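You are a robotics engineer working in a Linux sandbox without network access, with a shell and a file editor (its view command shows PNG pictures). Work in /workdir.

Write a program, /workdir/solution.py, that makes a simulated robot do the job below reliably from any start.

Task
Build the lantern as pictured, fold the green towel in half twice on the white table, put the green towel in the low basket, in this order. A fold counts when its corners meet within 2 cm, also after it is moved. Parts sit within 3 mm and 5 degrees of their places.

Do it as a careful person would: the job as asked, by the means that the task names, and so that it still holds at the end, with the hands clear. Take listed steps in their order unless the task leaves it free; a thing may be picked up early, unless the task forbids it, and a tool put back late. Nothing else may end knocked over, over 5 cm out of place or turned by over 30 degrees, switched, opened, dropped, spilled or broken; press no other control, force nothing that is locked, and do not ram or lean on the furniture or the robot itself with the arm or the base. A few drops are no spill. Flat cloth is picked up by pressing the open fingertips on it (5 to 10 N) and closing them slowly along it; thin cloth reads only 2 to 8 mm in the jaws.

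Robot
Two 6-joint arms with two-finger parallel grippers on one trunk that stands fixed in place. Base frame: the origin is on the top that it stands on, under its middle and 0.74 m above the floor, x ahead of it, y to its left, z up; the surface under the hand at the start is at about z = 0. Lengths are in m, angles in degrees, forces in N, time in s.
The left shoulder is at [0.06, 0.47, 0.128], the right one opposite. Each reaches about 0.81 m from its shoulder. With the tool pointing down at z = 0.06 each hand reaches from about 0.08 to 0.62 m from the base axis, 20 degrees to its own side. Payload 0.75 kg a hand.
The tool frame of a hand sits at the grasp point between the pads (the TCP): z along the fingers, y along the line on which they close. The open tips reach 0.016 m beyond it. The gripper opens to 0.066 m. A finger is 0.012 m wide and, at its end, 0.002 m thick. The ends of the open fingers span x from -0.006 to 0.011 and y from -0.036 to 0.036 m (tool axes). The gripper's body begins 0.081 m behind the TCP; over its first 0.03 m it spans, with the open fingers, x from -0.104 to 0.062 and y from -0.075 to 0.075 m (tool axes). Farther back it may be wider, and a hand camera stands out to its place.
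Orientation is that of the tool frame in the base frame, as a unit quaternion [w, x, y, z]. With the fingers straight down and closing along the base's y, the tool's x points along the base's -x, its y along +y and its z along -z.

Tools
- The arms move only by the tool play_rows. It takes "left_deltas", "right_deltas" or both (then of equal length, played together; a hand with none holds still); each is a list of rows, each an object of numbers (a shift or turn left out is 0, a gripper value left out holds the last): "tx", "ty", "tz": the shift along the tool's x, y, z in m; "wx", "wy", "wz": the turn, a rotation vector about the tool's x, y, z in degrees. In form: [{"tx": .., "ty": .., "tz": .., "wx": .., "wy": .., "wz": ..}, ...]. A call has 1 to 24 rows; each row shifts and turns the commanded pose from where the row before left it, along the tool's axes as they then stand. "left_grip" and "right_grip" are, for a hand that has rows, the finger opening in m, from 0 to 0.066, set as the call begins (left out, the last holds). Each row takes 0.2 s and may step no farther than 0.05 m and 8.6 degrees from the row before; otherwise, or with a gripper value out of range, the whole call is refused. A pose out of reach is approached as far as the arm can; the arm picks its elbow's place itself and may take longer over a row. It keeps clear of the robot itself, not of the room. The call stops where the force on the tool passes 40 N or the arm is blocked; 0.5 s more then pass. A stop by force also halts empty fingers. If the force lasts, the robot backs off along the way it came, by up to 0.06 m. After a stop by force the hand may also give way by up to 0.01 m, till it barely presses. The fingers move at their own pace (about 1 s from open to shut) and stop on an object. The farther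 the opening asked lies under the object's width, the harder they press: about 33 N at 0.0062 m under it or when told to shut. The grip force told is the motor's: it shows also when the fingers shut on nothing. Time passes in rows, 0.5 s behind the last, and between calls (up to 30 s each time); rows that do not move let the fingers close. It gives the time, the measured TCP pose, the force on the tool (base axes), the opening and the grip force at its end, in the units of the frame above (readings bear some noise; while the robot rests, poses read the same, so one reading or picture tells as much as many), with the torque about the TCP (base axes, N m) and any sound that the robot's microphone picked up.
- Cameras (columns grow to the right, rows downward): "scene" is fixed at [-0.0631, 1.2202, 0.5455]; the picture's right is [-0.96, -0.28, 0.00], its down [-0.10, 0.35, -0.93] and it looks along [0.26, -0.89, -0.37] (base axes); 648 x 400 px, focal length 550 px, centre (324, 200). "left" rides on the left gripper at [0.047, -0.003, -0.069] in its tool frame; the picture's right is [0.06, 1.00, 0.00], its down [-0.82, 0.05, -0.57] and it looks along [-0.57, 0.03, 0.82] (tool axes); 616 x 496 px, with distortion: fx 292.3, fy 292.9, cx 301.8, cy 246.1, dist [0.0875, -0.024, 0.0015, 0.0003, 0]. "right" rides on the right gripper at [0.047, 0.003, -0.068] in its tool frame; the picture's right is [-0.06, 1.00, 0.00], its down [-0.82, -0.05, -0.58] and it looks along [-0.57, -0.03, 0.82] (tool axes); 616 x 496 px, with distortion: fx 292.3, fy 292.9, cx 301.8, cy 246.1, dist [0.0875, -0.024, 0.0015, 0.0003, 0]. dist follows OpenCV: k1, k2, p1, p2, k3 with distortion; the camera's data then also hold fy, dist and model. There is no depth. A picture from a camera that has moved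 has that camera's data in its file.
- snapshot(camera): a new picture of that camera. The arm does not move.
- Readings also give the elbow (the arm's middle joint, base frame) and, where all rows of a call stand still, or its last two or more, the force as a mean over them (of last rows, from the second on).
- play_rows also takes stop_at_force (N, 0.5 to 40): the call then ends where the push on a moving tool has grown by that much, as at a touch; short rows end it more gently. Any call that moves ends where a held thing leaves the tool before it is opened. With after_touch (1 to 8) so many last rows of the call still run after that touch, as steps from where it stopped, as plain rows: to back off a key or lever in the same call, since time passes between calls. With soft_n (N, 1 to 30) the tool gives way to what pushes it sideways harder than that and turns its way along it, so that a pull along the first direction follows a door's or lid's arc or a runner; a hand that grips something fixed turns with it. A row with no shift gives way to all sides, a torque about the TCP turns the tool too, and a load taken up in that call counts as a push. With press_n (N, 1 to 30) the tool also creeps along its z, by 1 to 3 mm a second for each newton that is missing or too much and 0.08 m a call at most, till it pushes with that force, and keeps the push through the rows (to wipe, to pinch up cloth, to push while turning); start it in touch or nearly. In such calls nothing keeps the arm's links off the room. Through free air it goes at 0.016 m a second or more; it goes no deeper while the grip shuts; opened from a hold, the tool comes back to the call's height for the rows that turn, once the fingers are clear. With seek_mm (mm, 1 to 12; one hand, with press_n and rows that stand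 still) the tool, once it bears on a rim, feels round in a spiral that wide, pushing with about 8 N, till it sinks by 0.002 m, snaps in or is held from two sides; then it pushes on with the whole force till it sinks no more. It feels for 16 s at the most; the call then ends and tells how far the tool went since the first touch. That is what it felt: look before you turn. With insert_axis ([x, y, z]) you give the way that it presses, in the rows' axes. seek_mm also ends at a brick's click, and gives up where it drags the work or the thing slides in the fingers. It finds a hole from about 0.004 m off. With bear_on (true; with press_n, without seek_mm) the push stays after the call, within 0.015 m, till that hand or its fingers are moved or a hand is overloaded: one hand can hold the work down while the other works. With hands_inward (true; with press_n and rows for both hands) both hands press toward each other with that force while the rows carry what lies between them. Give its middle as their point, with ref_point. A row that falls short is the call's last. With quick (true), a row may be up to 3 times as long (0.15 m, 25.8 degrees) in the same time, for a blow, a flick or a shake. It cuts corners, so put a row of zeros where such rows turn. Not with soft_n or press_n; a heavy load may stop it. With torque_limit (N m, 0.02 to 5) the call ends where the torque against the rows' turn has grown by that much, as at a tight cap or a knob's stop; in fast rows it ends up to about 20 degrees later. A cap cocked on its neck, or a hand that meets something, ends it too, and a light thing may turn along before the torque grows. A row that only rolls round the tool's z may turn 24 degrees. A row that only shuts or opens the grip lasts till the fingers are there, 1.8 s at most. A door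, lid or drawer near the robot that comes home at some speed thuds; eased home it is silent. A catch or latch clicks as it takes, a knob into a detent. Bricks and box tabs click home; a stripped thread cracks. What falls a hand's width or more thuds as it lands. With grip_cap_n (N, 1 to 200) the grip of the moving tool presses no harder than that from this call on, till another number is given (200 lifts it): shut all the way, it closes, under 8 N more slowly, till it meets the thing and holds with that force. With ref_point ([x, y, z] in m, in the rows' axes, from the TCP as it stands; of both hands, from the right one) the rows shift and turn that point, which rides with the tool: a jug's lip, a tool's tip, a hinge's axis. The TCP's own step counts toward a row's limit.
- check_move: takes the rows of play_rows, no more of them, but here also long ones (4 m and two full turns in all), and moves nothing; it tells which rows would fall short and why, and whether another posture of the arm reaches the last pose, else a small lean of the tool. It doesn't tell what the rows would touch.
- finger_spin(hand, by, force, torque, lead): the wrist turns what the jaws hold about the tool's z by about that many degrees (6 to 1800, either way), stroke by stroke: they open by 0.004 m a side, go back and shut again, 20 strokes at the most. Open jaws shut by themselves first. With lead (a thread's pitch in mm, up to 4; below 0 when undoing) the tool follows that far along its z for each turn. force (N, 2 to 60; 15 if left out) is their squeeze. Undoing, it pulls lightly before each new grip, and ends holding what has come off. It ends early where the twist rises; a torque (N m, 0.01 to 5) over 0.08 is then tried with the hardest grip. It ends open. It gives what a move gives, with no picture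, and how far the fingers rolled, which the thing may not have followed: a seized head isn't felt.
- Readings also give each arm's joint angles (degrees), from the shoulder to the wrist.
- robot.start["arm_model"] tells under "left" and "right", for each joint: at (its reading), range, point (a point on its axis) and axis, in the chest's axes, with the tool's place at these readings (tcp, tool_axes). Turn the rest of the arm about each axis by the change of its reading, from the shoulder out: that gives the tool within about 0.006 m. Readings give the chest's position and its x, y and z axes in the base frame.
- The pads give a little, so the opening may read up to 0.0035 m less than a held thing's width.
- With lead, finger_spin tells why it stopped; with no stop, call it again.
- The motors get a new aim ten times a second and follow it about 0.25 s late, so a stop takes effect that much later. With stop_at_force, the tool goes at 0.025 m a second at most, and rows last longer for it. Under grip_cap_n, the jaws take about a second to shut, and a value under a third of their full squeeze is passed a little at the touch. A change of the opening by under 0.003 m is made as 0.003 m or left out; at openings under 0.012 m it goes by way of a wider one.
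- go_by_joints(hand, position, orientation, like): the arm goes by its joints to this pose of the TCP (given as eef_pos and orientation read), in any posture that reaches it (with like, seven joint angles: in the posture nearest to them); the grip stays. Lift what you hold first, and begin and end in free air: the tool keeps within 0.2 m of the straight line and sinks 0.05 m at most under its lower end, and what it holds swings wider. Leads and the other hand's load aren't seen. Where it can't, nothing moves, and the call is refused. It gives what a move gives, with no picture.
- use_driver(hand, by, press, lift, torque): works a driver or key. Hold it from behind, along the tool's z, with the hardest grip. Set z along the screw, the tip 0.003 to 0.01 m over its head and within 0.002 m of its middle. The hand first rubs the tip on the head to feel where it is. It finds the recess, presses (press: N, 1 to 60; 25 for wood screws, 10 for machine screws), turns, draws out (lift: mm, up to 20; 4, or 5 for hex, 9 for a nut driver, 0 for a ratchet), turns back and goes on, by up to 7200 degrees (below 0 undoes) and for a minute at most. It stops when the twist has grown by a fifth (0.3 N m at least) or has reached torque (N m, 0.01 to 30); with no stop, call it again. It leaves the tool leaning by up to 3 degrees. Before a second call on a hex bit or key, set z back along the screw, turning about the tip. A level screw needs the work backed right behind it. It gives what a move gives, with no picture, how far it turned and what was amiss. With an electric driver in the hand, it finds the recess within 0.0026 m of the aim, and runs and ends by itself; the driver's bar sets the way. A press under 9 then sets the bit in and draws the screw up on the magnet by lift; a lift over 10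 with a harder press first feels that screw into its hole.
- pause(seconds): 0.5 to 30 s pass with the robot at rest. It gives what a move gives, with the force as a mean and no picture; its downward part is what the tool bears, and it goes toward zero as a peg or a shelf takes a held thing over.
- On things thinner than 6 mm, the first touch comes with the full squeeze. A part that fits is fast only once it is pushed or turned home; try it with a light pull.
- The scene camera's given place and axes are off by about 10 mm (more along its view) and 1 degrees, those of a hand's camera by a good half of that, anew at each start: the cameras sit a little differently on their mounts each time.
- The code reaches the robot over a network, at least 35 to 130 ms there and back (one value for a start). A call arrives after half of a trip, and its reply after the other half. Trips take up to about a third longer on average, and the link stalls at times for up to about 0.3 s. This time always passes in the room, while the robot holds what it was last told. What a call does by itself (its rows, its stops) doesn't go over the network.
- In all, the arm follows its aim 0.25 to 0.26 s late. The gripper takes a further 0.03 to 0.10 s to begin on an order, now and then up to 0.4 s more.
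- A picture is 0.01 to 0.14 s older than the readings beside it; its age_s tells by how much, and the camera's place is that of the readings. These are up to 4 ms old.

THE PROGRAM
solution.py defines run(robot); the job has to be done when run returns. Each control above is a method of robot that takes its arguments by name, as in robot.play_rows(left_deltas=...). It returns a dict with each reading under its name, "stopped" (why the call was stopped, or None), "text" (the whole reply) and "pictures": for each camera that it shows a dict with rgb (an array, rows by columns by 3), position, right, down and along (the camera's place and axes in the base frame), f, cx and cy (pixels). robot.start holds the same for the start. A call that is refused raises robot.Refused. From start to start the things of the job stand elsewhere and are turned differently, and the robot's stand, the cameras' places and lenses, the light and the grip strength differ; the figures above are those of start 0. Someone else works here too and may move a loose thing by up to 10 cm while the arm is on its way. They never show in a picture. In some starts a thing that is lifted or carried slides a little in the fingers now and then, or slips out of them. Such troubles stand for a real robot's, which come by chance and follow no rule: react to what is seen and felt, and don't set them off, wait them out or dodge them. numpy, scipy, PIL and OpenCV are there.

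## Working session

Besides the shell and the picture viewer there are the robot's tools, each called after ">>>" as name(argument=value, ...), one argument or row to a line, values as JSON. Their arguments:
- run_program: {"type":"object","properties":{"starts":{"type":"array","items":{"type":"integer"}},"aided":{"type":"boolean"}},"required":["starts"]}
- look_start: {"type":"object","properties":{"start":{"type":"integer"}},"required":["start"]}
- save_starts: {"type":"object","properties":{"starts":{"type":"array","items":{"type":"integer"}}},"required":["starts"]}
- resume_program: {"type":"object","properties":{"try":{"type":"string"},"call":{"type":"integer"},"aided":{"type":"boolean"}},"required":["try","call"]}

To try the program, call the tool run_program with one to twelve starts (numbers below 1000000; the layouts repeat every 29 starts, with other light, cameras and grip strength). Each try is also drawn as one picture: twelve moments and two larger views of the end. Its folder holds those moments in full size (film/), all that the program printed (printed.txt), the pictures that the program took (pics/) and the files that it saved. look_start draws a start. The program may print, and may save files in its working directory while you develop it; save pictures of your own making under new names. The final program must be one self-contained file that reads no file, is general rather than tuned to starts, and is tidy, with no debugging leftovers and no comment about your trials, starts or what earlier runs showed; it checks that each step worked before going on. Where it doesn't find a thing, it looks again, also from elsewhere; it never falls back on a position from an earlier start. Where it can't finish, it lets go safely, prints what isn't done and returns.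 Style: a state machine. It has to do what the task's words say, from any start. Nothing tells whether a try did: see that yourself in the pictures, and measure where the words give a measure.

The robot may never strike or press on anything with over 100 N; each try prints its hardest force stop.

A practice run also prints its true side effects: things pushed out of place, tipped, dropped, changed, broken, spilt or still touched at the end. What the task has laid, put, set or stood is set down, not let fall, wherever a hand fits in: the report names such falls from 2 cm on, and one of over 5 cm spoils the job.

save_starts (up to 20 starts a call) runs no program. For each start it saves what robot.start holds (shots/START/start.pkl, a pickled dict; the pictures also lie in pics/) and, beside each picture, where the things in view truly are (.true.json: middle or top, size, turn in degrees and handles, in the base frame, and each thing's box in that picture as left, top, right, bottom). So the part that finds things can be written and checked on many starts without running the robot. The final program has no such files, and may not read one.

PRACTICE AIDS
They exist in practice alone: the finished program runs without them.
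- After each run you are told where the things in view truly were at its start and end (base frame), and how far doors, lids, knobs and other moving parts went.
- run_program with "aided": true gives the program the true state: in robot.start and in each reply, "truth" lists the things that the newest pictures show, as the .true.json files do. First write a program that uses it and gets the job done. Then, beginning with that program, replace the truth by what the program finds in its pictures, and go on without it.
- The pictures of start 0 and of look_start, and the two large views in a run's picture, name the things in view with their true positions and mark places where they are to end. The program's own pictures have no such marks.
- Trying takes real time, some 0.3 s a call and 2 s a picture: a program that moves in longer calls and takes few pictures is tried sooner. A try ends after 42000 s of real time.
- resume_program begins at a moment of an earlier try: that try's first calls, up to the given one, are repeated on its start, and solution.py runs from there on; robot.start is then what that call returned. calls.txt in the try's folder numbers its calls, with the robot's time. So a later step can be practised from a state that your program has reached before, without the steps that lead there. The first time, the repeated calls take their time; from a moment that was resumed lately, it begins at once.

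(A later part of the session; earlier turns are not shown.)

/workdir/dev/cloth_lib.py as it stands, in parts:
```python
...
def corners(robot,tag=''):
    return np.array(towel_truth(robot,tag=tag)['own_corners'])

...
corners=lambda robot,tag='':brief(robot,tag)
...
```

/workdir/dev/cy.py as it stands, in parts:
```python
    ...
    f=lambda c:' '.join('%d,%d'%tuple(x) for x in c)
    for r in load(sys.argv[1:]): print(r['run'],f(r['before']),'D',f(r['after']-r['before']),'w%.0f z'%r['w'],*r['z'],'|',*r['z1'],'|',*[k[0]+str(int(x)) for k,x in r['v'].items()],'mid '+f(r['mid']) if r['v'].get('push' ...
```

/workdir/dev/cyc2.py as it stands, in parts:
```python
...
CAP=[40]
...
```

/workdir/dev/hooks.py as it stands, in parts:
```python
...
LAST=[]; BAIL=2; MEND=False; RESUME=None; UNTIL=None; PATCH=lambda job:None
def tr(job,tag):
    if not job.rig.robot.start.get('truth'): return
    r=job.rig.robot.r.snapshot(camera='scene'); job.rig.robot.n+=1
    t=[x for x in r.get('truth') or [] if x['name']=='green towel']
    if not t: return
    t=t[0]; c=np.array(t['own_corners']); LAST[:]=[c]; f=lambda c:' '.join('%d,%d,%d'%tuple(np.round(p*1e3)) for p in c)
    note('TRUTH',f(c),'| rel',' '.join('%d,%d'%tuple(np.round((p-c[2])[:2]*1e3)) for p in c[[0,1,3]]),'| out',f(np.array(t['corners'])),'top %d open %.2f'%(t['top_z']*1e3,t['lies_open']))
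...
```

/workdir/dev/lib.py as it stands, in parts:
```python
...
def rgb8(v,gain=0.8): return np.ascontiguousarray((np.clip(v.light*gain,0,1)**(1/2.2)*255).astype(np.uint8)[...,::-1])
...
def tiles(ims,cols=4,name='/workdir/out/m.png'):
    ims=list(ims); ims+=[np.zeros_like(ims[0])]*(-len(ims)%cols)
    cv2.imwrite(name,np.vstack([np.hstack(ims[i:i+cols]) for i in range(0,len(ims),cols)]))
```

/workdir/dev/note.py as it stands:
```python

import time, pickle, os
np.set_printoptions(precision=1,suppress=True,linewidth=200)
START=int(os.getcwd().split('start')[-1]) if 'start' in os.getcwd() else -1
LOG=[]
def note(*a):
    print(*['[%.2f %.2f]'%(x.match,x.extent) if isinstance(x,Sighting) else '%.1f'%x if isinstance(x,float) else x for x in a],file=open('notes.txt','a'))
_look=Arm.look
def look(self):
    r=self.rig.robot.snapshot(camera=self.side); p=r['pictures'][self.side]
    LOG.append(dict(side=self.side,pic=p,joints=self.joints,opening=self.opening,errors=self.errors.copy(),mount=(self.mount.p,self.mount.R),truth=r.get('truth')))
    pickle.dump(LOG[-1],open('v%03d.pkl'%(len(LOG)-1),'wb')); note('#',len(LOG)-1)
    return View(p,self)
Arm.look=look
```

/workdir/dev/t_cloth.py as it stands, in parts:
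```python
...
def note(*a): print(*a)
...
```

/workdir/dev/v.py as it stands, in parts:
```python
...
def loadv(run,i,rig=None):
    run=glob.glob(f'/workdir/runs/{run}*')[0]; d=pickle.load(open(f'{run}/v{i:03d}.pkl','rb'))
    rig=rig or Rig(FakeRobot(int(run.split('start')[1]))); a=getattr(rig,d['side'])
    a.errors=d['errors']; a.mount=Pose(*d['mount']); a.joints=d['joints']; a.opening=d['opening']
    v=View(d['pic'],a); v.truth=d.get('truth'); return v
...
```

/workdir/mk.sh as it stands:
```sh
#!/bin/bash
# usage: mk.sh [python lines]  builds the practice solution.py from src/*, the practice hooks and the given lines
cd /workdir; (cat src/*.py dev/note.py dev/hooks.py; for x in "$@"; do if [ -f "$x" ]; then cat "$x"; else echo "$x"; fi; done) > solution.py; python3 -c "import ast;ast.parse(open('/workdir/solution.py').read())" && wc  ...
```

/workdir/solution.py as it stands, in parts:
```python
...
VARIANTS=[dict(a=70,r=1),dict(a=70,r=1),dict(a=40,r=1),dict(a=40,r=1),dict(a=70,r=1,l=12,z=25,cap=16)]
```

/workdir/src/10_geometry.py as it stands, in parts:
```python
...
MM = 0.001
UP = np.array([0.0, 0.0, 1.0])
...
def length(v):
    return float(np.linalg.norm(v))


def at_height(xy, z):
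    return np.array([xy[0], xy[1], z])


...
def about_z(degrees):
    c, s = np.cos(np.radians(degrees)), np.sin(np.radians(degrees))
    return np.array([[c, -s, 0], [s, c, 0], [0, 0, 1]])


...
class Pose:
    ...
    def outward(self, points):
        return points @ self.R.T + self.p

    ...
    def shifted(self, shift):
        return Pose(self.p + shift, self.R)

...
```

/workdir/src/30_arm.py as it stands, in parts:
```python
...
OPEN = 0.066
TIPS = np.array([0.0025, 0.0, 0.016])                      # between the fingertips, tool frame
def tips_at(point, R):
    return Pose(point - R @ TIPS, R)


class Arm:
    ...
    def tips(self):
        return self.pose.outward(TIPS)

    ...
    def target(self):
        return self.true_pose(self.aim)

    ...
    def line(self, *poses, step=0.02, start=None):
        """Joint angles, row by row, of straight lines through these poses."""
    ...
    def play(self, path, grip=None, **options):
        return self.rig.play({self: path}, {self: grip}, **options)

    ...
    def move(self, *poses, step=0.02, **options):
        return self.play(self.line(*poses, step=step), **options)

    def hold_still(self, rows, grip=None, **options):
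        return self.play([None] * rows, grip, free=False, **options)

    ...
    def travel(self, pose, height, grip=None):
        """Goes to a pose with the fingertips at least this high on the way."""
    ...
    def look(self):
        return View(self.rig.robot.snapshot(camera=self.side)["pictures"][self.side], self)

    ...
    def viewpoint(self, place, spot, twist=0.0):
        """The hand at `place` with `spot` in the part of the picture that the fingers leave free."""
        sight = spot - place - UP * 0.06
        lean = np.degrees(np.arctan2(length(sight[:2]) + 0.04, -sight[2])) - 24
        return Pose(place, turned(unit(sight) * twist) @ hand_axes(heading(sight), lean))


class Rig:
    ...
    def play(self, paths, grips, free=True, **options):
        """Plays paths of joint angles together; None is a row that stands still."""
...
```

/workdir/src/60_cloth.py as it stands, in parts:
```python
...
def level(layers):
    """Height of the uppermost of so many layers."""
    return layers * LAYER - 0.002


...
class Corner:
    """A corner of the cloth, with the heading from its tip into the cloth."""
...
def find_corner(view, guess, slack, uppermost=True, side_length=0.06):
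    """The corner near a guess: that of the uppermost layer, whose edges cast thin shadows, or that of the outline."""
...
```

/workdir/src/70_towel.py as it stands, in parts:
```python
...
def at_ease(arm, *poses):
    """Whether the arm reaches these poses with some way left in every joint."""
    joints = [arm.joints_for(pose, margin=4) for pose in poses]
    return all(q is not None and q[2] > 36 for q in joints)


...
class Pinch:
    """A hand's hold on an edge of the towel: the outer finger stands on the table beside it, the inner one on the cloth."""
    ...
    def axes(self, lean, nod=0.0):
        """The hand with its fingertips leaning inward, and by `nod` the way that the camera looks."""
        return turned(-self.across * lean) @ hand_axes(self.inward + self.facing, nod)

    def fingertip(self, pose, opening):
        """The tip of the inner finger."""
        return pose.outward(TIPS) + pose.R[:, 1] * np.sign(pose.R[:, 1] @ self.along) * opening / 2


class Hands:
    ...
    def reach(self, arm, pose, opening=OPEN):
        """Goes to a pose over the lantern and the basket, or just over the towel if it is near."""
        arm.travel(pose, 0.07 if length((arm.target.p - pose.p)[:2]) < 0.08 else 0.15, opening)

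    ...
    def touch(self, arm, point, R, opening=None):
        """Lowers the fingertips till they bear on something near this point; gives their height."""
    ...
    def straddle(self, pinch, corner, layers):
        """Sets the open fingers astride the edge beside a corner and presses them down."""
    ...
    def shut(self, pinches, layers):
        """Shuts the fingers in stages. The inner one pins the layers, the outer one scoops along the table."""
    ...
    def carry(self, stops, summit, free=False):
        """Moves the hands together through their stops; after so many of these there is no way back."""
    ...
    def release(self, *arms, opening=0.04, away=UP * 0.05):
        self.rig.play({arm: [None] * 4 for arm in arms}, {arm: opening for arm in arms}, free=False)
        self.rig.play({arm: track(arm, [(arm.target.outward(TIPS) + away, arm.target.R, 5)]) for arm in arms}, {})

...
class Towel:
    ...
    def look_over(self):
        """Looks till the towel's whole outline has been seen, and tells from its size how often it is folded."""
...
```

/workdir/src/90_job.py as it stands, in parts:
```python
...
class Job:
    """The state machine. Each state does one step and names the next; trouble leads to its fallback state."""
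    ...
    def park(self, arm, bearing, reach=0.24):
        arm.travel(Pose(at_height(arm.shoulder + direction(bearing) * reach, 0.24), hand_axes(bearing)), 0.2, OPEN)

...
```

```bash
cd /workdir && python3 dev/cy.py 094 | cut -c1-170; grep -E "TRUTH|pinch|shut|^#" runs/094_start130/notes.txt | cut -c1-150 | head -20; cat dev/v.py; head -c 1500 dev/e8.py
```

```text
130 5,8 5,7 9,-1 D 12,3 11,-8 -1,-17 w9 z 3 5 14 22 | 3 6 15 21 | a70 r1 
130 17,11 16,-1 8,-18 D 9,-3 21,-1 11,-8 w9 z 3 5 15 21 | 3 4 16 21 | a70 r1 
130 26,8 37,-2 19,-26 D -17,20 -12,25 -12,25 w11 z 3 4 16 21 | 3 3 17 26 | a40 r1 
130 9,28 25,23 7,-1 D 9,-32 14,-40 14,-42 w10 z 3 3 17 26 | 3 9 16 21 | a40 r1 
130 18,-4 39,-17 21,-43 D 1,4 2,-7 5,-5 w10 z 3 9 16 21 | 3 9 16 21 | a70 r1 l12 z25 c16 
TRUTH 199,-161,3 204,-169,5 204,-168,13 208,-160,22 | rel -5,7 0,-1 4,8 | out 196,61,15 204,-169,5 339,-164,41 341,56,11 top 49 open 0.27
# 0
# 1
# 2
pinch left off -0.5 touch 10.4 a 60.8 side 69.8 [-1.4  2.7 14.4]
shut 9.0
TRUTH 203,-170,3 208,-178,5 208,-177,14 211,-166,22 | rel -5,7 0,-1 3,11 | out 209,44,17 208,-178,5 343,-169,41 331,44,19 top 49 open 0.25
# 3
TRUTH 203,-53,3 220,-64,6 219,-52,15 211,-34,21 | rel -16,-1 1,-12 -8,18 | out 216,168,37 203,-53,3 345,-47,29 342,165,40 top 68 open 0.25
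TRUTH 203,-53,3 220,-64,6 219,-52,15 211,-35,21 | rel -16,-1 1,-12 -8,17 | out 203,174,6 203,-53,3 345,-47,28 347,173,8 top 47 open 0.27
# 4
# 5
# 6
pinch left off -0.4 touch 9.8 a 60.8 side 71.0 [ 0.5 -1.6  4.6]
shut 9.0
TRUTH 204,-56,3 221,-67,5 220,-54,15 213,-35,21 | rel -16,-2 1,-13 -7,19 | out 215,161,29 204,-56,3 346,-47,30 336,154,12 top 48 open 0.25
# 7
TRUTH 191,-47,3 218,-54,4 229,-45,16 211,-21,21 | rel -38,-2 -11,-9 -18,24 | out 216,172,34 191,-47,3 354,-36,24 336,158,32 top 66 open 0.27
TRUTH 192,-47,3 218,-55,4 229,-45,16 211,-21,21 | rel -37,-2 -11,-10 -18,24 | out 201,180,6 192,-47,3 356,-36,20 340,177,3 top 37 open 0.30
# 8
import sys; sys.path.insert(0,'/workdir/dev')
from lib import *
def loadv(run,i,rig=None):
    run=glob.glob(f'/workdir/runs/{run}*')[0]; d=pickle.load(open(f'{run}/v{i:03d}.pkl','rb'))
    rig=rig or Rig(FakeRobot(int(run.split('start')[1]))); a=getattr(rig,d['side'])
    a.errors=d['errors']; a.mount=Pose(*d['mount']); a.joints=d['joints']; a.opening=d['opening']
    v=View(d['pic'],a); v.truth=d.get('truth'); return v
def whole(v,label='',k=0.75):
    im=cv2.resize(cv2.rotate(rgb8(v),cv2.ROTATE_180),None,fx=k,fy=k,interpolation=cv2.INTER_AREA); cv2.putText(im,str(label),(4,16),0,0.55,(0,255,255),1); return im
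if __name__=='__main__':
    tiles([whole(loadv(sys.argv[1],int(i)),i,float(sys.argv[3])) for i in sys.argv[4:]],int(sys.argv[2]))
RESUME=('039_start107',234)
def relay(job,T,L,R,tops,bottoms,bias,spread=0.0,apex=0.19,end=(0.0,0.02)):
    for a in (L,R): tops[a]=T.take(a,tops[a])
    truth(job,'taken')
    v=unit(at_height(bottoms[L].tip-bottoms[R].tip,0)); u=np.cross(UP,v); out={L:v,R:-v}
    Rs={a:a.target.R for a in (L,R)}
    T.carry({a:[(tops[a].inset(HELD)-u*0.02+UP*0.05,Rs[a])] for a in (L,R)},[4])
    for a in (L,R):
        b=find_corner(a.look(),bottoms[a],0.025,uppermost=False); bottoms[a]=b or bottoms[a]
    v=unit(at_height(bottoms[L].tip-bottoms[R].tip,0)); u=np.cross(UP,v); out={L:v,R:-v}
    Rs={a:about_z(wrapped(heading(-u-out[a])-tops[a].inward))@Rs[a] for a in (L,R)}
    g={a:at_height(bottoms[a].tip,0)-(u+out[a])*HELD/2**.5 for a in (L,R)}
    T.carry({a:[(g[a]-u*(apex-bias+0.02)+UP*apex+out[a]*spread,Rs[a])] for a in (L,R)},[9]); truth(job,'apex'); note(L.tips*1e3,R.tips*1e3,L.force,R.force)
    T.carry({a:[(g[a]-u*(apex-bias)+UP*apex+out[a]*spread,Rs[a]),(g[a]-u*(0.04-min(bias,0.02))+UP*0.04+out[a]*spread,Rs[a]),(g[a]-u*end[0]+UP*end[1],Rs[a])] for a in (L,R)},[2,10,4]); truth(job,'down'); note((L.tips-g[L])*1e3,(R.tips-g[R])*1e3,L.force,R.force,L.opening*1e3,R.opening*1e3)
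    T.release(L,R,opening=0.04); truth(job,'released')
    for a in (L,R):
        t=find_corner(a.look(),Corner(at_height(bottoms[a].tip,level(2)),bottoms[a].inward),0.04)
        note('err',a.side,t and (t.tip-bottoms[a].tip)*1e3); tops[a]=t or Corner(at_height(bottoms[a].tip,level(2)),bottoms[a].inward)
@exper
```

```bash
cd /workdir && python3 dev/v.py 094 2 0.9 2 3 7 11
```

```text
(no output)
```

View /workdir/out/m.png

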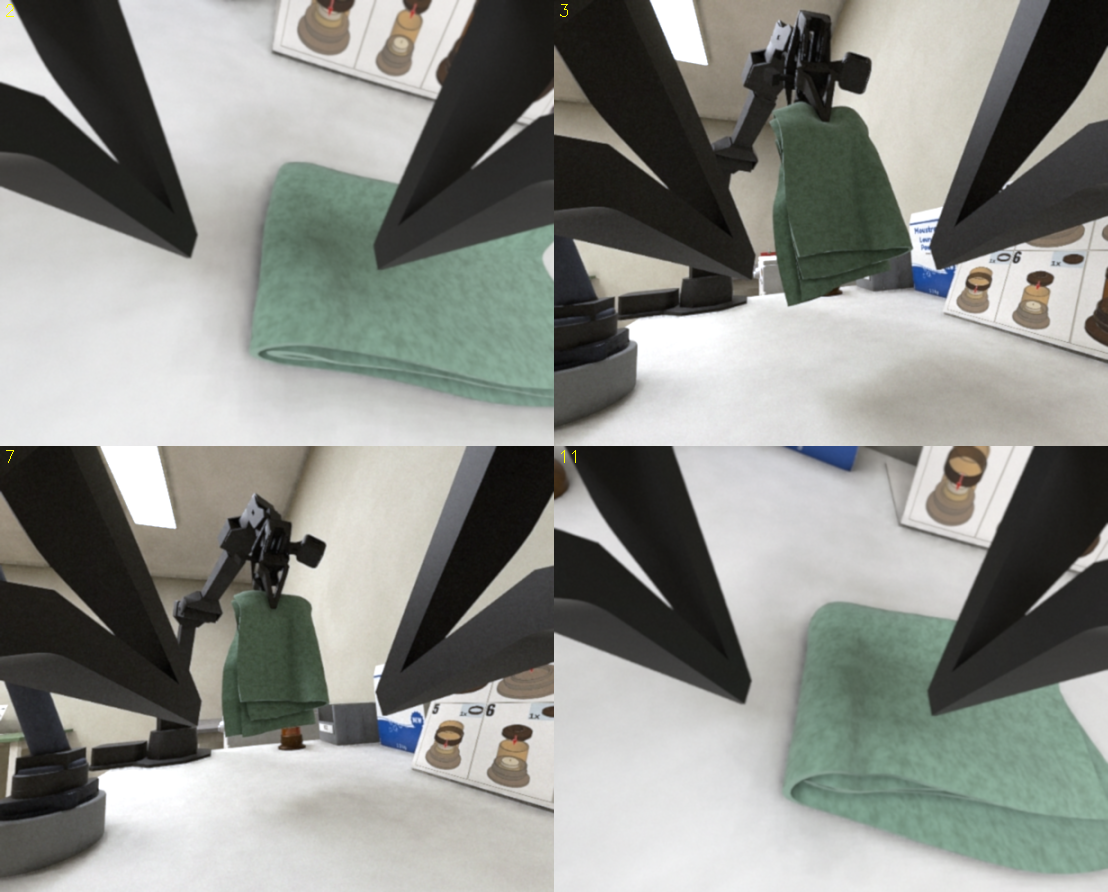

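```bash
cd /workdir && ls -t dev | head -24 | tr '\n' ' '; echo; cut -c1-220 dev/carry.py | head -40; echo ------; grep -n -A12 "def pick_up\|def lift" dev/70_orderA.py dev/old_70.py | cut -c1-200 | head -50
```

```text
cyc2.py f2.py cyc.py cy.py hooks.py moved.py st.py f1.py pp.sh lt.py hs.py x.py gm.py r068.py t.sh 90_orderA.py 70_orderA.py xb.py m.sh x1.py from031.py t_basket.py old_70.py old_60.py 
def straddle(job,T,a,k,inset,below=0.002,opening=OPEN):
    Rk=T.way_to(a,Corner(k.inset(inset-INSET),k.inward)); p=k.inset(inset)
    a.travel(tips_at(at_height(p,0.05),Rk),0.1,opening); a.look()
    h=T.touch(a,at_height(p,0.0),Rk); note('touch',h*1e3,a.force,(a.tips-at_height(p,0))*1e3)
    a.look()
    a.hold_still(7,grip=0); note('shut',a.tips[2]*1e3,a.force,a.opening*1e3); return Rk
def watch(job,L,R,drop=0.12,place=(0.25,0.12,0.2)):
    for pl in (place,(0.25,0.2,0.22),(0.25,0.25,0.27),(0.25,0.3,0.3)):
        v=L.viewpoint(np.array(pl),R.tips-UP*drop)
        if L.reaches(v): L.travel(v,0.15,OPEN); L.look(); return
def lay(job,T,L,R,c,i,inset,mid,turn,D=0.27,bias=0.01,endz=0.025):
    k=c[i]; centre=np.mean([x.tip for x in c],0); R0=R.target.R
    yaw=heading((c[1].tip-c[0].tip)+(c[2].tip-c[3].tip)); turn=turn-yaw
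    grip=at_height(k.inset(inset),0); G=at_height(mid,0)+about_z(turn)@(grip-at_height(centre,0))
    u=unit(at_height(mid,0)-G); u0=unit(at_height(centre,0)-grip); D-=inset
    RB=about_z(turn)@hand_axes(heading(R0[:,0])+180)
    note('G',G*1e3,heading(u),heading(RB[:,0])+180)
    T.carry({R:[(grip+u0*0.05+UP*0.10,R0),(grip+u0*0.16+UP*(D+0.11),hand_axes(heading(R0[:,0])+180))]},[6,10]); truth(job,'hanging'); note(R.opening*1e3)
    watch(job,L,R)
    T.carry({R:[(G+u*(D-bias)+UP*(D+0.11),RB)]*2},[20,3]); truth(job,'over'); R.look()
    T.carry({R:[(G+u*(D-bias)+UP*D,RB),(G+u*(0.12-bias)+UP*0.125,RB)]},[6,8]); truth(job,'half'); R.look()
    T.carry({R:[(G+u*0.02+UP*0.045,RB),(G+UP*endz,RB)]},[8,3]); truth(job,'down'); note(R.opening*1e3,R.force)
    T.release(R,opening=0.055); truth(job,'released')
    R.travel(T.camera_over(R,mid,0,0.3),0.15,OPEN); R.look()
def edge_axes(inward,lean,side=1):
    return hand_axes(inward,lean)@about_z(-90*side)
def edge_pinch(job,T,a,e,inward,lean=12,outside=0.008,press=8,side=1):
    Rk=edge_axes(inward,lean,side); u=direction(inward); c,s=np.cos(np.radians(lean)),np.sin(np.radians(lean))
    p=at_height(e,0)+u*(0.033*c-outside)+UP*0.033*s
    a.travel(tips_at(p+UP*0.06,Rk),0.1,OPEN); a.look()
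    a.move(tips_at(p+UP*0.02,Rk),step=0.012); a.move(tips_at(p-UP*0.002,Rk),step=0.004,free=False); note('down',(a.tips-p)*1e3,a.force)
    if press:
        a.hold_still(5,press_n=press); note('pressed',(a.tips-p)*1e3,a.force); a.look()
        a.hold_still(9,grip=0,press_n=press)
    else: a.look(); a.hold_still(7,grip=0)
    note('shut',(a.tips-p)*1e3,a.force,a.opening*1e3); return at_height(p,0),Rk
def rel(job,tag,turn=0):
    c=truth(job,tag); note('   rel',*[(about_z(-turn)@(c[i]-c[2])*1e3).round() for i in (1,0,3)]); return c
def lay2(job,T,L,R,p,R0,inward,G,to,D,bias=0.005,endz=0.022,turn=0,opening=0.05):
    u0=direction(inward); u=direction(to); RB=about_z(to-inward)@R0
------
dev/70_orderA.py:375:    def pick_up(self):
dev/70_orderA.py-376-        """Takes all four layers by their open edge, beside the corners: one finger on the table, one pinning them."""
dev/70_orderA.py-377-        hands, arm, corner = self.hands, self.right, self.stack()
dev/70_orderA.py-378-        hands.park(self.left)
dev/70_orderA.py-379-        inward = self.open_end - 180
dev/70_orderA.py-380-        R, along = edge_axes(inward, 12), direction(inward)
dev/70_orderA.py-381-        edge = at_height(corner.tip, 0) + direction(inward - 90) * 0.036
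dev/70_orderA.py-382-        hands.reach(arm, tips_at(edge + along * 0.01 + UP * 0.08, R))
dev/70_orderA.py-383-        view = arm.look()
dev/70_orderA.py-384-        corner = find_corner(view, Corner(at_height(corner.tip, level(2)), corner.inward), 0.035, uppermost=False)
dev/70_orderA.py-385-        if corner is None:
dev/70_orderA.py-386-            raise Trouble("the towel is not where it was")
dev/70_orderA.py-387-        edge = at_height(corner.tip, 0) + direction(inward - 90) * 0.038
```

```bash
cd /workdir && cat > dev/cyc3.py <<'EOF'

# repeated carries with both fingers on the stack
def cyc(job,o=66,a=28,e=22,g=10,z=20,D=0,diag=0,r=0,l=0,eye=0,basket=False):
    T=job.towel; H=T.hands; arm=T.right
    T.look_over(); S=T.spread; H.park(T.left); job.y0=getattr(job,'y0',S.corners[0].tip[1]+0.125)
    p=Pinch(arm,S.turn+90-45*diag,-90,0,o*MM); b=Pinch(arm,S.turn+90,-90,0,0)
    k=S.corners[0]; R=p.axes(0)
    H.reach(arm,tips_at(at_height(k.tip,0.08)+b.along*0.02-b.across*0.01,R),OPEN)
    k=find_corner(arm.look(),Corner(at_height(k.tip,level(2)),k.inward),0.035,uppermost=False) or k
    spot=at_height(k.tip,0)+b.along*e*MM-b.across*a*MM+p.along*o*MM/2
    t=H.touch(arm,spot+UP*0.016,R,o*MM); arm.move(tips_at(at_height(spot,t-g*MM*length((spot-arm.shoulder)[:2])),R),step=0.002,free=False)
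    note('pinch touch',t/MM,arm.tips[2]/MM,arm.force)
    try: arm.hold_still(8,grip=0)
    except Slip: arm.hold_still(4,grip=0)
    note('shut',arm.opening/MM)
    tr(job,'')
    if eye: arm.look()
    H.carry({arm:[(at_height(arm.tips,h)+b.along*i,p.axes(le),rows) for i,h,le,rows in ((0.01,0.065,0,5),(0.07,0.22,0,8),(0.07,0.33,0,4))]},3,free=True)
    if eye: T.left.travel(T.left.viewpoint(np.array([0.12,0.12,0.22]),arm.tips-UP*0.08),0.15); T.left.look(); H.park(T.left)
    turn=H.basket.turn if basket else 90
    F=H.basket.frame if basket else Pose(np.array([0.272,job.y0,-0.004]),about_z(90)); q=Pinch(arm,turn-45*diag,-90,0,0); c=S.depth/2-a*MM-0.02*diag
    d=D*MM-0.02; end=-0.095
    H.carry({arm:[(F.outward(np.array([x,c*s,h])),q.axes(le),rows) for x,s,h,rows,le in (
        (0.04+d,0.25,0.33,6,0),(0.13+d,0.25,0.235,7,0),(0.09+d,0.3,0.195,4,0),(0.01+d,0.5,0.115,6,0),(-0.055+d,0.75,0.055,5,l),(end+max(d,0),0.75,max(z*MM,0.035),3,l),(end,0.75,z*MM,3,l))]},0)
    tr(job,''); note('down',arm.tips[2]/MM,arm.force,arm.opening/MM)
    if eye: arm.look()
    H.release(arm,opening=0.066,away=UP*0.1)
    tr(job,'')
def cycles(job):
    tr(job,'')
    for v in VARIANTS:
        note('== cyc',str(v).replace(' ',''),'call',job.rig.robot.n,'real 0')
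        try: cyc(job,**v)
        except Trouble as t: note('TROUBLE',t); break
        if np.ptp(LAST[0][:,:2],axis=0).max()>0.06: break
def _pick(job): cycles(job); job.in_basket=True; return 'finish'
Job.pick_up_towel=_pick
EOF
./mk.sh dev/cyc3.py "RESUME=('078_start130',378)" "VARIANTS=[dict(z=30,D=30,eye=1),dict(z=30,D=30),dict(z=14,D=30,eye=1),dict(diag=1,a=18,e=18,z=30,D=30,eye=1),dict(diag=1,a=18,e=18,z=14,D=30)]"
```

```text
2163 solution.py
```

>>> resume_program(
  try="078_start130",
  call=378,
  aided=true,
)

```text
start 130: the program ran to its end; ended at 690 s after 32 calls; force stops 0; side effects: none; picture: runs/095_start130/film.png
truly, at the start (base frame, m): lantern foot middle [0.416, 0.208, 0.015], turned -89.0 degrees; lantern cup middle [0.208, 0.188, 0.007], turned -88.0 degrees; lantern tealight middle [0.214, 0.041, 0.009], turned 145.0 degrees; lantern glass middle [0.154, 0.304, 0.035], turned 5.0 degrees; lantern band middle [0.316, 0.342, 0.008], turned 150.0 degrees; lantern crown middle [0.524, 0.315, 0.013], turned 101.0 degrees; green towel middle [0.388, -0.112, 0.004], its own corners [[0.251, -0.344, 0.003], [0.394, -0.221, 0.008], [0.509, 0.128, 0.003], [0.42, -0.054, 0.008]], 81% lying open; white table top [0.35, -0.1, 0.0], turned -90.0 degrees; leaflet middle [0.654, -0.117, 0.133], turned -86.0 degrees; low basket middle [0.405, -0.469, 0.034], turned -91.0 degrees; laundry powder box middle [0.7, 0.25, 0.118], turned -90.0 degrees
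truly, at the end (base frame, m): lantern foot middle [0.404, 0.434, 0.015], turned -57.0 degrees; lantern glass middle [0.404, 0.435, 0.059], turned 61.0 degrees; lantern band middle [0.405, 0.435, 0.032], turned 172.0 degrees; lantern crown middle [0.405, 0.435, 0.1], turned -137.0 degrees; green towel middle [0.272, -0.059, 0.018], its own corners [[0.33, 0.002, 0.003], [0.217, -0.113, 0.003], [0.216, -0.139, 0.003], [0.231, -0.189, 0.003]], 24% lying open; white table top [0.35, -0.1, 0.0], turned -90.0 degrees; low basket top [0.405, -0.469, 0.004], turned -91.0 degrees; low basket middle [0.405, -0.469, 0.034], turned -91.0 degrees; parts bin middle [0.395, -0.66, 0.063], turned -90.0 degrees; lid middle [0.7, -0.45, 0.249], turned -90.0 degrees; parts bin middle [0.65, 0.46, 0.063], turned -90.0 degrees; washing machine start button middle [0.213, 0.745, 0.021], slid to -0.0 (shut 0.0, open 0.002); fabric softener middle [0.7, -0.45, 0.132], turned -90.0 degrees
truly, parts that move: washing machine start button slides from 0 (shut) to 2 (open) mm: -0 at the start, -0 to -0 on the way, -0 at the end
Done.
```

```bash
cd /workdir && python3 dev/cy.py 095 | cut -c1-170; grep -E "TRUTH|pinch|shut|down|^#" runs/095_start130/notes.txt | cut -d'|' -f1 | tr '\n' ';' | cut -c1-2000
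```

```text
130 5,8 5,7 9,-1 D -118,107 -119,134 -108,192 w14 z 2 4 10 20 | 3 3 3 3 | z30 D30 e1 
TRUTH 199,-161,3 204,-169,5 204,-168,13 208,-160,22 ;# 0;# 1;# 2;pinch touch 16.6 15.6 [-0.2  0.2  6.4];shut 14.0;TRUTH 197,-142,2 202,-150,4 202,-150,10 211,-137,20 ;# 3;# 4;TRUTH 330,2,3 218,-116,2 216,-140,3 225,-163,14 ;down 26.7 [ 3.8  7.2 -1.2] 13.3;# 5;TRUTH 330,2,3 217,-113,3 216,-139,3 231,-189,3 ;TRUTH 330,2,3 217,-113,3 216,-139,3 231,-189,3 ;
```

```bash
cd /workdir && python3 dev/v.py 095 3 0.7 3 4 5
```

```text
(no output)
```

View /workdir/out/m.png

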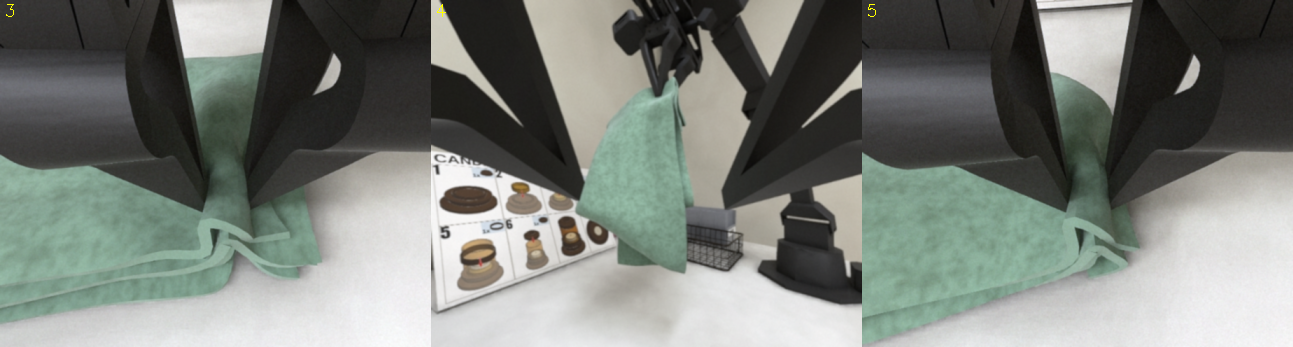

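```bash
cd /workdir && cat > dev/cyc4.py <<'EOF'

# repeated carries with a scoop that rises under the edge
def cyc(job,o=55,a=32,L=42,path=((18,0),(24,25),(45,28)),z=42,D=40,l=35,r=1,eye=0,stop=0,basket=False):
    T=job.towel; H=T.hands; arm=T.right; path=np.reshape(path,(-1,2))
    T.look_over(); S=T.spread; H.park(T.left); job.y0=getattr(job,'y0',S.corners[0].tip[1]+0.125)
    p=Pinch(arm,S.turn+90,-90,-a*MM,o*MM); k=S.corners[0]; o*=MM
    H.reach(arm,tips_at(at_height(k.tip,0.08)+p.along*0.01-p.across*0.02,p.axes(16)),o)
    view=arm.look(); k=find_corner(view,Corner(at_height(k.tip,level(2)),k.inward),0.035,uppermost=False) or k
    edge=at_height(k.tip,0)+p.across*p.aside
    def low(d,h,op=o,nod=None):
        pose=Pose(R=p.axes(L,p.nod if nod is None else nod)); return pose.shifted(edge+p.along*d*MM+UP*h*MM-(2*pose.outward(TIPS)-p.fingertip(pose,op)))
    p.nod=min([n for n in range(-30,31,3) if at_ease(arm,low(-8,0,nod=n),low(-8,30,nod=n),low(*path[-1],nod=n))],key=abs)
    R=p.axes(L,p.nod); arm.move(low(-8,25)); spot=low(-8,0).outward(TIPS)
    t=H.touch(arm,spot,R,o); edge[2]+=t-spot[2]-0.0015; note('pinch',p.nod,(t-spot[2])/MM)
    for d,h in path:
        arm.move(low(d,h),step=0.005,free=False); note('at',(arm.tips-low(d,h).outward(TIPS))/MM,arm.force)
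        if eye: arm.look()
    for op in (0.035,0.02,0):
        try: arm.play(arm.line(low(*path[-1],op=op or 0.012),step=0.005)+[None]*(1 if op else 3),op,free=False)
        except Slip: pass
    note('shut',arm.opening/MM)
    tr(job,'')
    if eye: arm.look()
    if not stop:
        H.carry({arm:[(at_height(arm.tips,h)+p.along*i,p.axes(le,p.nod),rows) for i,h,le,rows in ((0.025,0.075,30,5),(0.075,0.22,12,8),(0.075,0.33,12,4))]},3,free=True)
        turn=H.basket.turn if basket else 90
        F=H.basket.frame if basket else Pose(np.array([0.272,job.y0,-0.004]),about_z(90)); q=Pinch(arm,turn,-90,0,0); c=S.depth/2-abs(p.aside)
        d=D*MM; e=-0.075 if basket else -0.095
        H.carry({arm:[(F.outward(np.array([x,c*s,h])),q.axes(le),rows) for x,s,h,rows,le in (
            (0.04+d,0.25,0.33,6,12),(0.13+d,0.25,0.235,7,12),(0.09+d,0.3,0.195,4,12),(0.01+d,0.5,0.115,6,12),(-0.06+d,0.75,max(0.055,z*MM),5,l),(-0.095+d,0.75,z*MM,3,l),(e,0.75,z*MM,1+D//10,l))]},0)
    tr(job,'')
    if eye and not stop: arm.look()
    if r==0: H.release(arm,opening=0.05,away=UP*0.1)
    if r==1: H.release(arm,opening=0.04,away=-arm.target.R[:,2]*0.07)
    tr(job,'')
def cycles(job):
    tr(job,'')
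    for v in VARIANTS:
        note('== cyc',str(v).replace(' ',''),'call',job.rig.robot.n,'real 0')
        try: cyc(job,**v)
        except Trouble as t: note('TROUBLE',t); break
        if np.ptp(LAST[0][:,:2],axis=0).max()>0.06: break
def _pick(job): cycles(job); job.in_basket=True; return 'finish'
Job.pick_up_towel=_pick
EOF
sed -i "s/k\[0\]+str(int(x))/k[0]+str(x).replace(' ','')/" dev/cy.py
./mk.sh dev/cyc4.py "RESUME=('078_start130',378)" "VARIANTS=[dict(eye=1,stop=1),dict(eye=1,stop=1,path=((25,0),(35,30),(50,15))),dict(eye=1,stop=1,path=((14,0),(30,14),(45,14)))]"
```

```text
2170 solution.py
```

>>> resume_program(
  try="078_start130",
  call=378,
  aided=true,
)

```text
start 130: the program ran to its end; ended at 664 s after 18 calls; force stops 1, the hardest at 40 N; side effects: none; picture: runs/096_start130/film.png
truly, at the start (base frame, m): lantern foot middle [0.416, 0.208, 0.015], turned -89.0 degrees; lantern cup middle [0.208, 0.188, 0.007], turned -88.0 degrees; lantern tealight middle [0.214, 0.041, 0.009], turned 145.0 degrees; lantern glass middle [0.154, 0.304, 0.035], turned 5.0 degrees; lantern band middle [0.316, 0.342, 0.008], turned 150.0 degrees; lantern crown middle [0.524, 0.315, 0.013], turned 101.0 degrees; green towel middle [0.388, -0.112, 0.004], its own corners [[0.251, -0.344, 0.003], [0.394, -0.221, 0.008], [0.509, 0.128, 0.003], [0.42, -0.054, 0.008]], 81% lying open; white table top [0.35, -0.1, 0.0], turned -90.0 degrees; leaflet middle [0.654, -0.117, 0.133], turned -86.0 degrees; low basket middle [0.405, -0.469, 0.034], turned -91.0 degrees; laundry powder box middle [0.7, 0.25, 0.118], turned -90.0 degrees
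truly, at the end (base frame, m): lantern foot middle [0.404, 0.434, 0.015], turned -57.0 degrees; lantern glass middle [0.404, 0.435, 0.059], turned 61.0 degrees; lantern band middle [0.405, 0.435, 0.032], turned 172.0 degrees; lantern crown middle [0.405, 0.435, 0.1], turned -137.0 degrees; green towel middle [0.268, -0.055, 0.013], its own corners [[0.199, -0.161, 0.003], [0.204, -0.169, 0.005], [0.204, -0.168, 0.013], [0.208, -0.16, 0.022]], 27% lying open; white table top [0.35, -0.1, 0.0], turned -90.0 degrees; low basket top [0.405, -0.469, 0.004], turned -91.0 degrees; low basket middle [0.405, -0.469, 0.034], turned -91.0 degrees; parts bin middle [0.395, -0.66, 0.063], turned -90.0 degrees; lid middle [0.7, -0.45, 0.249], turned -90.0 degrees; parts bin middle [0.65, 0.46, 0.063], turned -90.0 degrees; washing machine start button middle [0.213, 0.745, 0.021], slid to -0.0 (shut 0.0, open 0.002); fabric softener middle [0.7, -0.45, 0.132], turned -90.0 degrees; laundry powder box middle [0.7, 0.25, 0.118], turned -90.0 degrees
truly, parts that move: washing machine start button slides from 0 (shut) to 2 (open) mm: -0 at the start, -0 to -0 on the way, -0 at the end
Done.
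```

```bash
cd /workdir && python3 dev/cy.py 096 | cut -c1-170; grep -E "TROU|pinch|shut|^at|^#" runs/096_start130/notes.txt | cut -d'|' -f1 | tr '\n' ';' | cut -c1-2000
```

```text
   130 TROUBLE stopped in row 4 (right hand): the force on the tool passed its limit at
# 0;# 1;# 2;pinch 0 2.4;TROUBLE stopped in row 4 (right hand): the force on the tool passed its limit at 40 N (the readings are from after the stop);
```

```bash
cd /workdir && sed -i 's/edge\[2\]+=t-spot\[2\]-0.0015; note/edge[2]+=t-spot[2]+cl*MM; arm.move(low(-8,0),free=False); note/; s/def cyc(job,o=55,/def cyc(job,cl=0.7,o=55,/' dev/cyc4.py && ./mk.sh dev/cyc4.py "RESUME=('078_start130',378)" "VARIANTS=[dict(eye=1,stop=1),dict(eye=1,stop=1,path=((25,0),(35,30),(50,15))),dict(eye=1,stop=1,path=((14,0),(30,14),(45,14)))]"
```

```text
2170 solution.py
```

>>> resume_program(
  try="078_start130",
  call=378,
  aided=true,
)

```text
start 130: the program ran to its end; ended at 738 s after 88 calls; force stops 0; side effects: none; picture: runs/097_start130/film.png
truly, at the start (base frame, m): lantern foot middle [0.416, 0.208, 0.015], turned -89.0 degrees; lantern cup middle [0.208, 0.188, 0.007], turned -88.0 degrees; lantern tealight middle [0.214, 0.041, 0.009], turned 145.0 degrees; lantern glass middle [0.154, 0.304, 0.035], turned 5.0 degrees; lantern band middle [0.316, 0.342, 0.008], turned 150.0 degrees; lantern crown middle [0.524, 0.315, 0.013], turned 101.0 degrees; green towel middle [0.388, -0.112, 0.004], its own corners [[0.251, -0.344, 0.003], [0.394, -0.221, 0.008], [0.509, 0.128, 0.003], [0.42, -0.054, 0.008]], 81% lying open; white table top [0.35, -0.1, 0.0], turned -90.0 degrees; leaflet middle [0.654, -0.117, 0.133], turned -86.0 degrees; low basket middle [0.405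, -0.469, 0.034], turned -91.0 degrees; laundry powder box middle [0.7, 0.25, 0.118], turned -90.0 degrees
truly, at the end (base frame, m): lantern foot middle [0.404, 0.434, 0.015], turned -57.0 degrees; lantern glass middle [0.404, 0.435, 0.059], turned 61.0 degrees; lantern band middle [0.405, 0.435, 0.032], turned 172.0 degrees; lantern crown middle [0.405, 0.435, 0.1], turned -137.0 degrees; green towel middle [0.267, -0.042, 0.013], its own corners [[0.191, -0.14, 0.003], [0.191, -0.149, 0.008], [0.194, -0.146, 0.014], [0.195, -0.134, 0.031]], 27% lying open; white table top [0.35, -0.1, 0.0], turned -90.0 degrees; low basket top [0.405, -0.469, 0.004], turned -91.0 degrees; low basket middle [0.405, -0.469, 0.034], turned -91.0 degrees; parts bin middle [0.395, -0.66, 0.063], turned -90.0 degrees; lid middle [0.7, -0.45, 0.249], turned -90.0 degrees; parts bin middle [0.65, 0.46, 0.063], turned -90.0 degrees; washing machine start button middle [0.213, 0.745, 0.021], slid to -0.0 (shut 0.0, open 0.002); fabric softener middle [0.7, -0.45, 0.132], turned -90.0 degrees
truly, parts that move: washing machine start button slides from 0 (shut) to 2 (open) mm: -0 at the start, -0 to -0 on the way, -0 at the end
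Done.
```

```bash
cd /workdir && python3 dev/cy.py 097 | cut -c1-170; grep -E "TROU|pinch|shut|^at|^#" runs/097_start130/notes.txt | cut -d'|' -f1 | tr '\n' ';' | tr -s ' ' | cut -c1-2000
```

```text
130 5,8 5,7 9,-1 D 1,1 3,0 -3,-1 w4 z 3 45 42 53 | 3 4 13 23 | e1 s1 
130 6,9 8,7 6,-2 D 1,-4 1,-4 4,-7 w8 z 3 42 48 25 | 3 8 14 34 | e1 s1 p((25,0),(35,30),(50,15)) 
130 7,5 9,3 10,-9 D -7,4 -6,3 -6,3 w9 z 15 9 44 32 | 3 8 14 31 | e1 s1 p((14,0),(30,14),(45,14)) 
# 0;# 1;# 2;pinch 0 2.5;at [-0. -0.2 0.3] [-2. -3.8 1.8];# 3;at [-0.3 0.3 1.8] [ 0. 0.6 -3.6];# 4;at [ 0.3 -0.7 0.3] [-2.5 -4.1 0.8];# 5;shut 4.3;# 6;# 7;# 8;# 9;pinch 0 2.3;at [-0.5 0.2 0.3] [-1.3 -4.6 1.1];# 10;at [-0.4 -0.1 0.9] [-0.8 0.3 -3.9];# 11;at [0.9 0.4 1.4] [-2.7 -4.7 3.1];# 12;shut 8.2;# 13;# 14;# 15;# 16;pinch 0 2.4;at [ 0.6 -0.3 -0.5] [-2.7 -3.5 0.6];# 17;at [0.3 0. 0.7] [ 0.6 -0.8 -2.8];# 18;at [ 0.4 -1.4 -0.7] [-2.8 -4.9 1.1];# 19;shut 9.0;# 20;
```

```bash
cd /workdir && cat > dev/vz.py <<'EOF'
import sys; sys.path.insert(0,'/workdir/dev')
from v import *
# close crops round the fingertips
def crop(v,l,k): 
    im=cv2.rotate(rgb8(v),cv2.ROTATE_180)[150:400,120:500]; im=cv2.resize(im,None,fx=k,fy=k,interpolation=cv2.INTER_AREA); cv2.putText(im,str(l),(4,16),0,0.55,(0,255,255),1); return im
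tiles([crop(loadv(sys.argv[1],int(i)),i,float(sys.argv[3])) for i in sys.argv[4:]],int(sys.argv[2]))
EOF
python3 dev/vz.py 097 4 0.85 3 4 5 6 10 11 12 13 17 18 19 20
```

```text
(no output)
```

View /workdir/out/m.png

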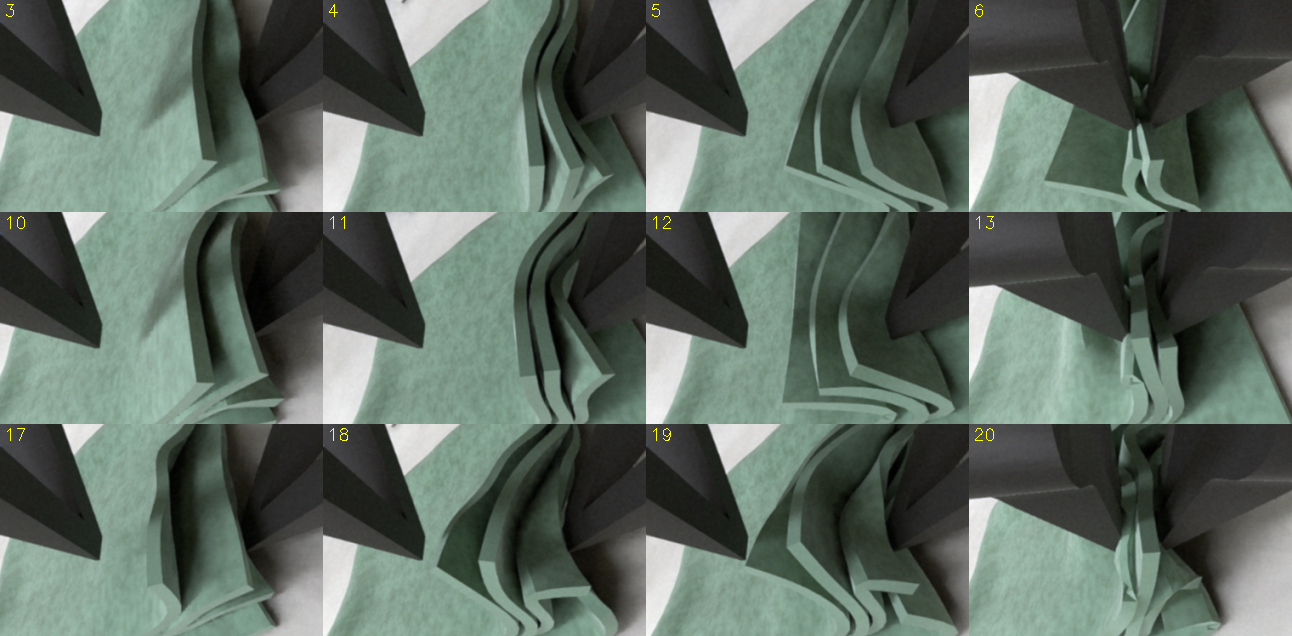

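```bash
cd /workdir && grep -n -A12 "^def hand_hull" src/*.py | cut -c1-200; cat > dev/cyc.py <<'EOF'

# repeated carries on the table, then into the basket, with variants of the pinch and the release
TH=[4.5]; CAP=[40]
def rise_angle(layers,opening): return min(CAP[0],np.degrees(np.arcsin(min(1,layers*(TH[0] if layers==4 else 3.5)*MM/opening))))
def cyc(job,o=66,a=36,l=35,z=42,D=40,S_=0,th=4.5,cap=40,r=0,pin=0,eye=0,basket=False):
    TH[0]=th; CAP[0]=cap
    T=job.towel; H=T.hands; arm=T.right
    T.look_over(); S=T.spread; H.park(T.left); job.y0=getattr(job,'y0',S.corners[0].tip[1]+0.125)
    p=Pinch(arm,S.turn+90,-90,-a*MM,o*MM)
    H.straddle(p,S.corners[0],4); zp=p.fingertip(arm.pose,o*MM)[2]; H.shut([p],4)
    tr(job,'')
    if eye: arm.look()
    H.carry({arm:[(at_height(arm.tips,h)+p.along*i,p.axes(le,p.nod),rows) for i,h,le,rows in ((0.025,0.065,min(30,cap),5),(0.075,0.22,12,8),(0.075,0.33,12,4))]},3,free=True)
    turn=H.basket.turn if basket else 90
    F=H.basket.frame if basket else Pose(np.array([0.272,job.y0,-0.004]),about_z(90)); q=Pinch(arm,turn,-90,0,0); c=S.depth/2-abs(p.aside)
    if basket: H.carry({arm:[(F.outward(np.array([0,0.13,0.33])),q.axes(12),16)]},0,free=True)
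    d=D*MM; e=-0.075 if basket else -0.095; s=S_*MM
    H.carry({arm:[(F.outward(np.array([x,y,h])),q.axes(le),rows) for x,y,h,rows,le in (
        (0.04+d,c/4-s/2,0.33,6,12),(0.13+d,c/4-s/2,0.235,7,12),(0.09+d,c*.3-s/2,0.195,4,12),(0.01+d,c/2-s/2,0.115,6,12),(-0.06+d,c*.75-s/2,max(0.055,z*MM),5,l),(-0.095+d,c*.75-s/4,z*MM,3,l),(e,c*.75+s/2,z*MM,1+D//10,l))]},0)
    if eye: arm.look()
    if pin:
        spot=at_height(p.fingertip(arm.target,0.01),zp+0.005*basket)-q.along*0.012+q.across*s/4
        def held(op,lean): pose=Pose(R=q.axes(lean)); return pose.shifted(spot-q.fingertip(pose,op))
        arm.move(held(0.01,min(l,cap)),step=0.006,free=False); tr(job,''); note('pinned',arm.force)
        if eye: arm.look()
        for op in (0.022,0.037,0.052,0.066): arm.play(arm.line(held(op,min(l,rise_angle(4,op))),step=0.007)+[None],op,free=False)
        if eye: arm.look()
        arm.move(arm.target.shifted(UP*0.08-q.along*0.01),step=0.015)
    else:
        tr(job,'')
        if r==0: H.release(arm,opening=0.05,away=UP*0.1)
        if r==1: H.release(arm,opening=0.066,away=-arm.target.R[:,2]*0.09)
    tr(job,'')
def cycles(job):
    tr(job,'')
    for v in VARIANTS:
        note('== cyc',str(v).replace(' ',''),'call',job.rig.robot.n,'real 0')
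        try: cyc(job,**v)
        except Trouble as t: note('TROUBLE',t); break
        if np.ptp(LAST[0][:,:2],axis=0).max()>0.045: break
def _pick(job): cycles(job); job.in_basket=True; return 'finish'
Job.pick_up_towel=_pick
EOF
./mk.sh dev/cyc.py "RESUME=('078_start130',378)" "VARIANTS=[dict(pin=1,S_=40,eye=1)]*3+[dict(pin=1,S_=40)]*3"
```

```text
src/50_lantern.py:23:def hand_hull(opening):
src/50_lantern.py-24-    """Points on the outside of the hand, tool frame."""
src/50_lantern.py-25-    half = opening / 2 / MM
src/50_lantern.py-26-    fingers = [(x + (x - 2.5) * share * 1.3, side * (half + 3 + 19 * share), 16 - 44 * share)
src/50_lantern.py-27-               for x in (-6, 2.5, 11) for side in (1, -1) for share in (0, 0.25, 0.5, 1, 1.5)]
src/50_lantern.py-28-    body = [(x, y, -81) for x in (-35, 0, 35) for y in (-75, -40, 0, 40, 75)]
src/50_lantern.py-29-    ends = [(x, y, z) for x, z in ((-104, -81), (-70, -81), (45, -52), (66, -62)) for y in (-25, 0, 25)]
src/50_lantern.py-30-    return np.array(fingers + body + ends) * MM
src/50_lantern.py-31-
src/50_lantern.py-32-
src/50_lantern.py-33-def clearance(points, posts):
src/50_lantern.py-34-    """Least distance of points from upright posts (x, y, radius, height)."""
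src/50_lantern.py-35-    aside = np.linalg.norm(points[:, None, :2] - posts[:, :2], axis=2) - posts[:, 2]
2168 solution.py
```

>>> resume_program(
  try="078_start130",
  call=378,
  aided=true,
)

```text
start 130: the program ran to its end; ended at 927 s after 197 calls; force stops 0; side effects: none; picture: runs/098_start130/film.png
truly, at the start (base frame, m): lantern foot middle [0.416, 0.208, 0.015], turned -89.0 degrees; lantern cup middle [0.208, 0.188, 0.007], turned -88.0 degrees; lantern tealight middle [0.214, 0.041, 0.009], turned 145.0 degrees; lantern glass middle [0.154, 0.304, 0.035], turned 5.0 degrees; lantern band middle [0.316, 0.342, 0.008], turned 150.0 degrees; lantern crown middle [0.524, 0.315, 0.013], turned 101.0 degrees; green towel middle [0.388, -0.112, 0.004], its own corners [[0.251, -0.344, 0.003], [0.394, -0.221, 0.008], [0.509, 0.128, 0.003], [0.42, -0.054, 0.008]], 81% lying open; white table top [0.35, -0.1, 0.0], turned -90.0 degrees; leaflet middle [0.654, -0.117, 0.133], turned -86.0 degrees; low basket middle [0.405, -0.469, 0.034], turned -91.0 degrees; laundry powder box middle [0.7, 0.25, 0.118], turned -90.0 degrees
truly, at the end (base frame, m): lantern foot middle [0.404, 0.434, 0.015], turned -57.0 degrees; lantern glass middle [0.404, 0.435, 0.059], turned 61.0 degrees; lantern band middle [0.405, 0.435, 0.032], turned 172.0 degrees; lantern crown middle [0.405, 0.435, 0.1], turned -137.0 degrees; green towel middle [0.259, -0.1, 0.015], its own corners [[0.205, -0.167, 0.003], [0.193, -0.203, 0.003], [0.189, -0.205, 0.015], [0.176, -0.204, 0.022]], 26% lying open; white table top [0.35, -0.1, 0.0], turned -90.0 degrees; low basket top [0.405, -0.469, 0.004], turned -91.0 degrees; low basket middle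 [0.405, -0.469, 0.034], turned -91.0 degrees; parts bin middle [0.395, -0.66, 0.063], turned -90.0 degrees; lid middle [0.7, -0.45, 0.249], turned -90.0 degrees; parts bin middle [0.65, 0.46, 0.063], turned -90.0 degrees; washing machine start button middle [0.213, 0.745, 0.021], slid to -0.0 (shut 0.0, open 0.002); fabric softener middle [0.7, -0.45, 0.132], turned -90.0 degrees
truly, parts that move: washing machine start button slides from 0 (shut) to 2 (open) mm: -0 at the start, -0 to -0 on the way, -0 at the end
Done.
```

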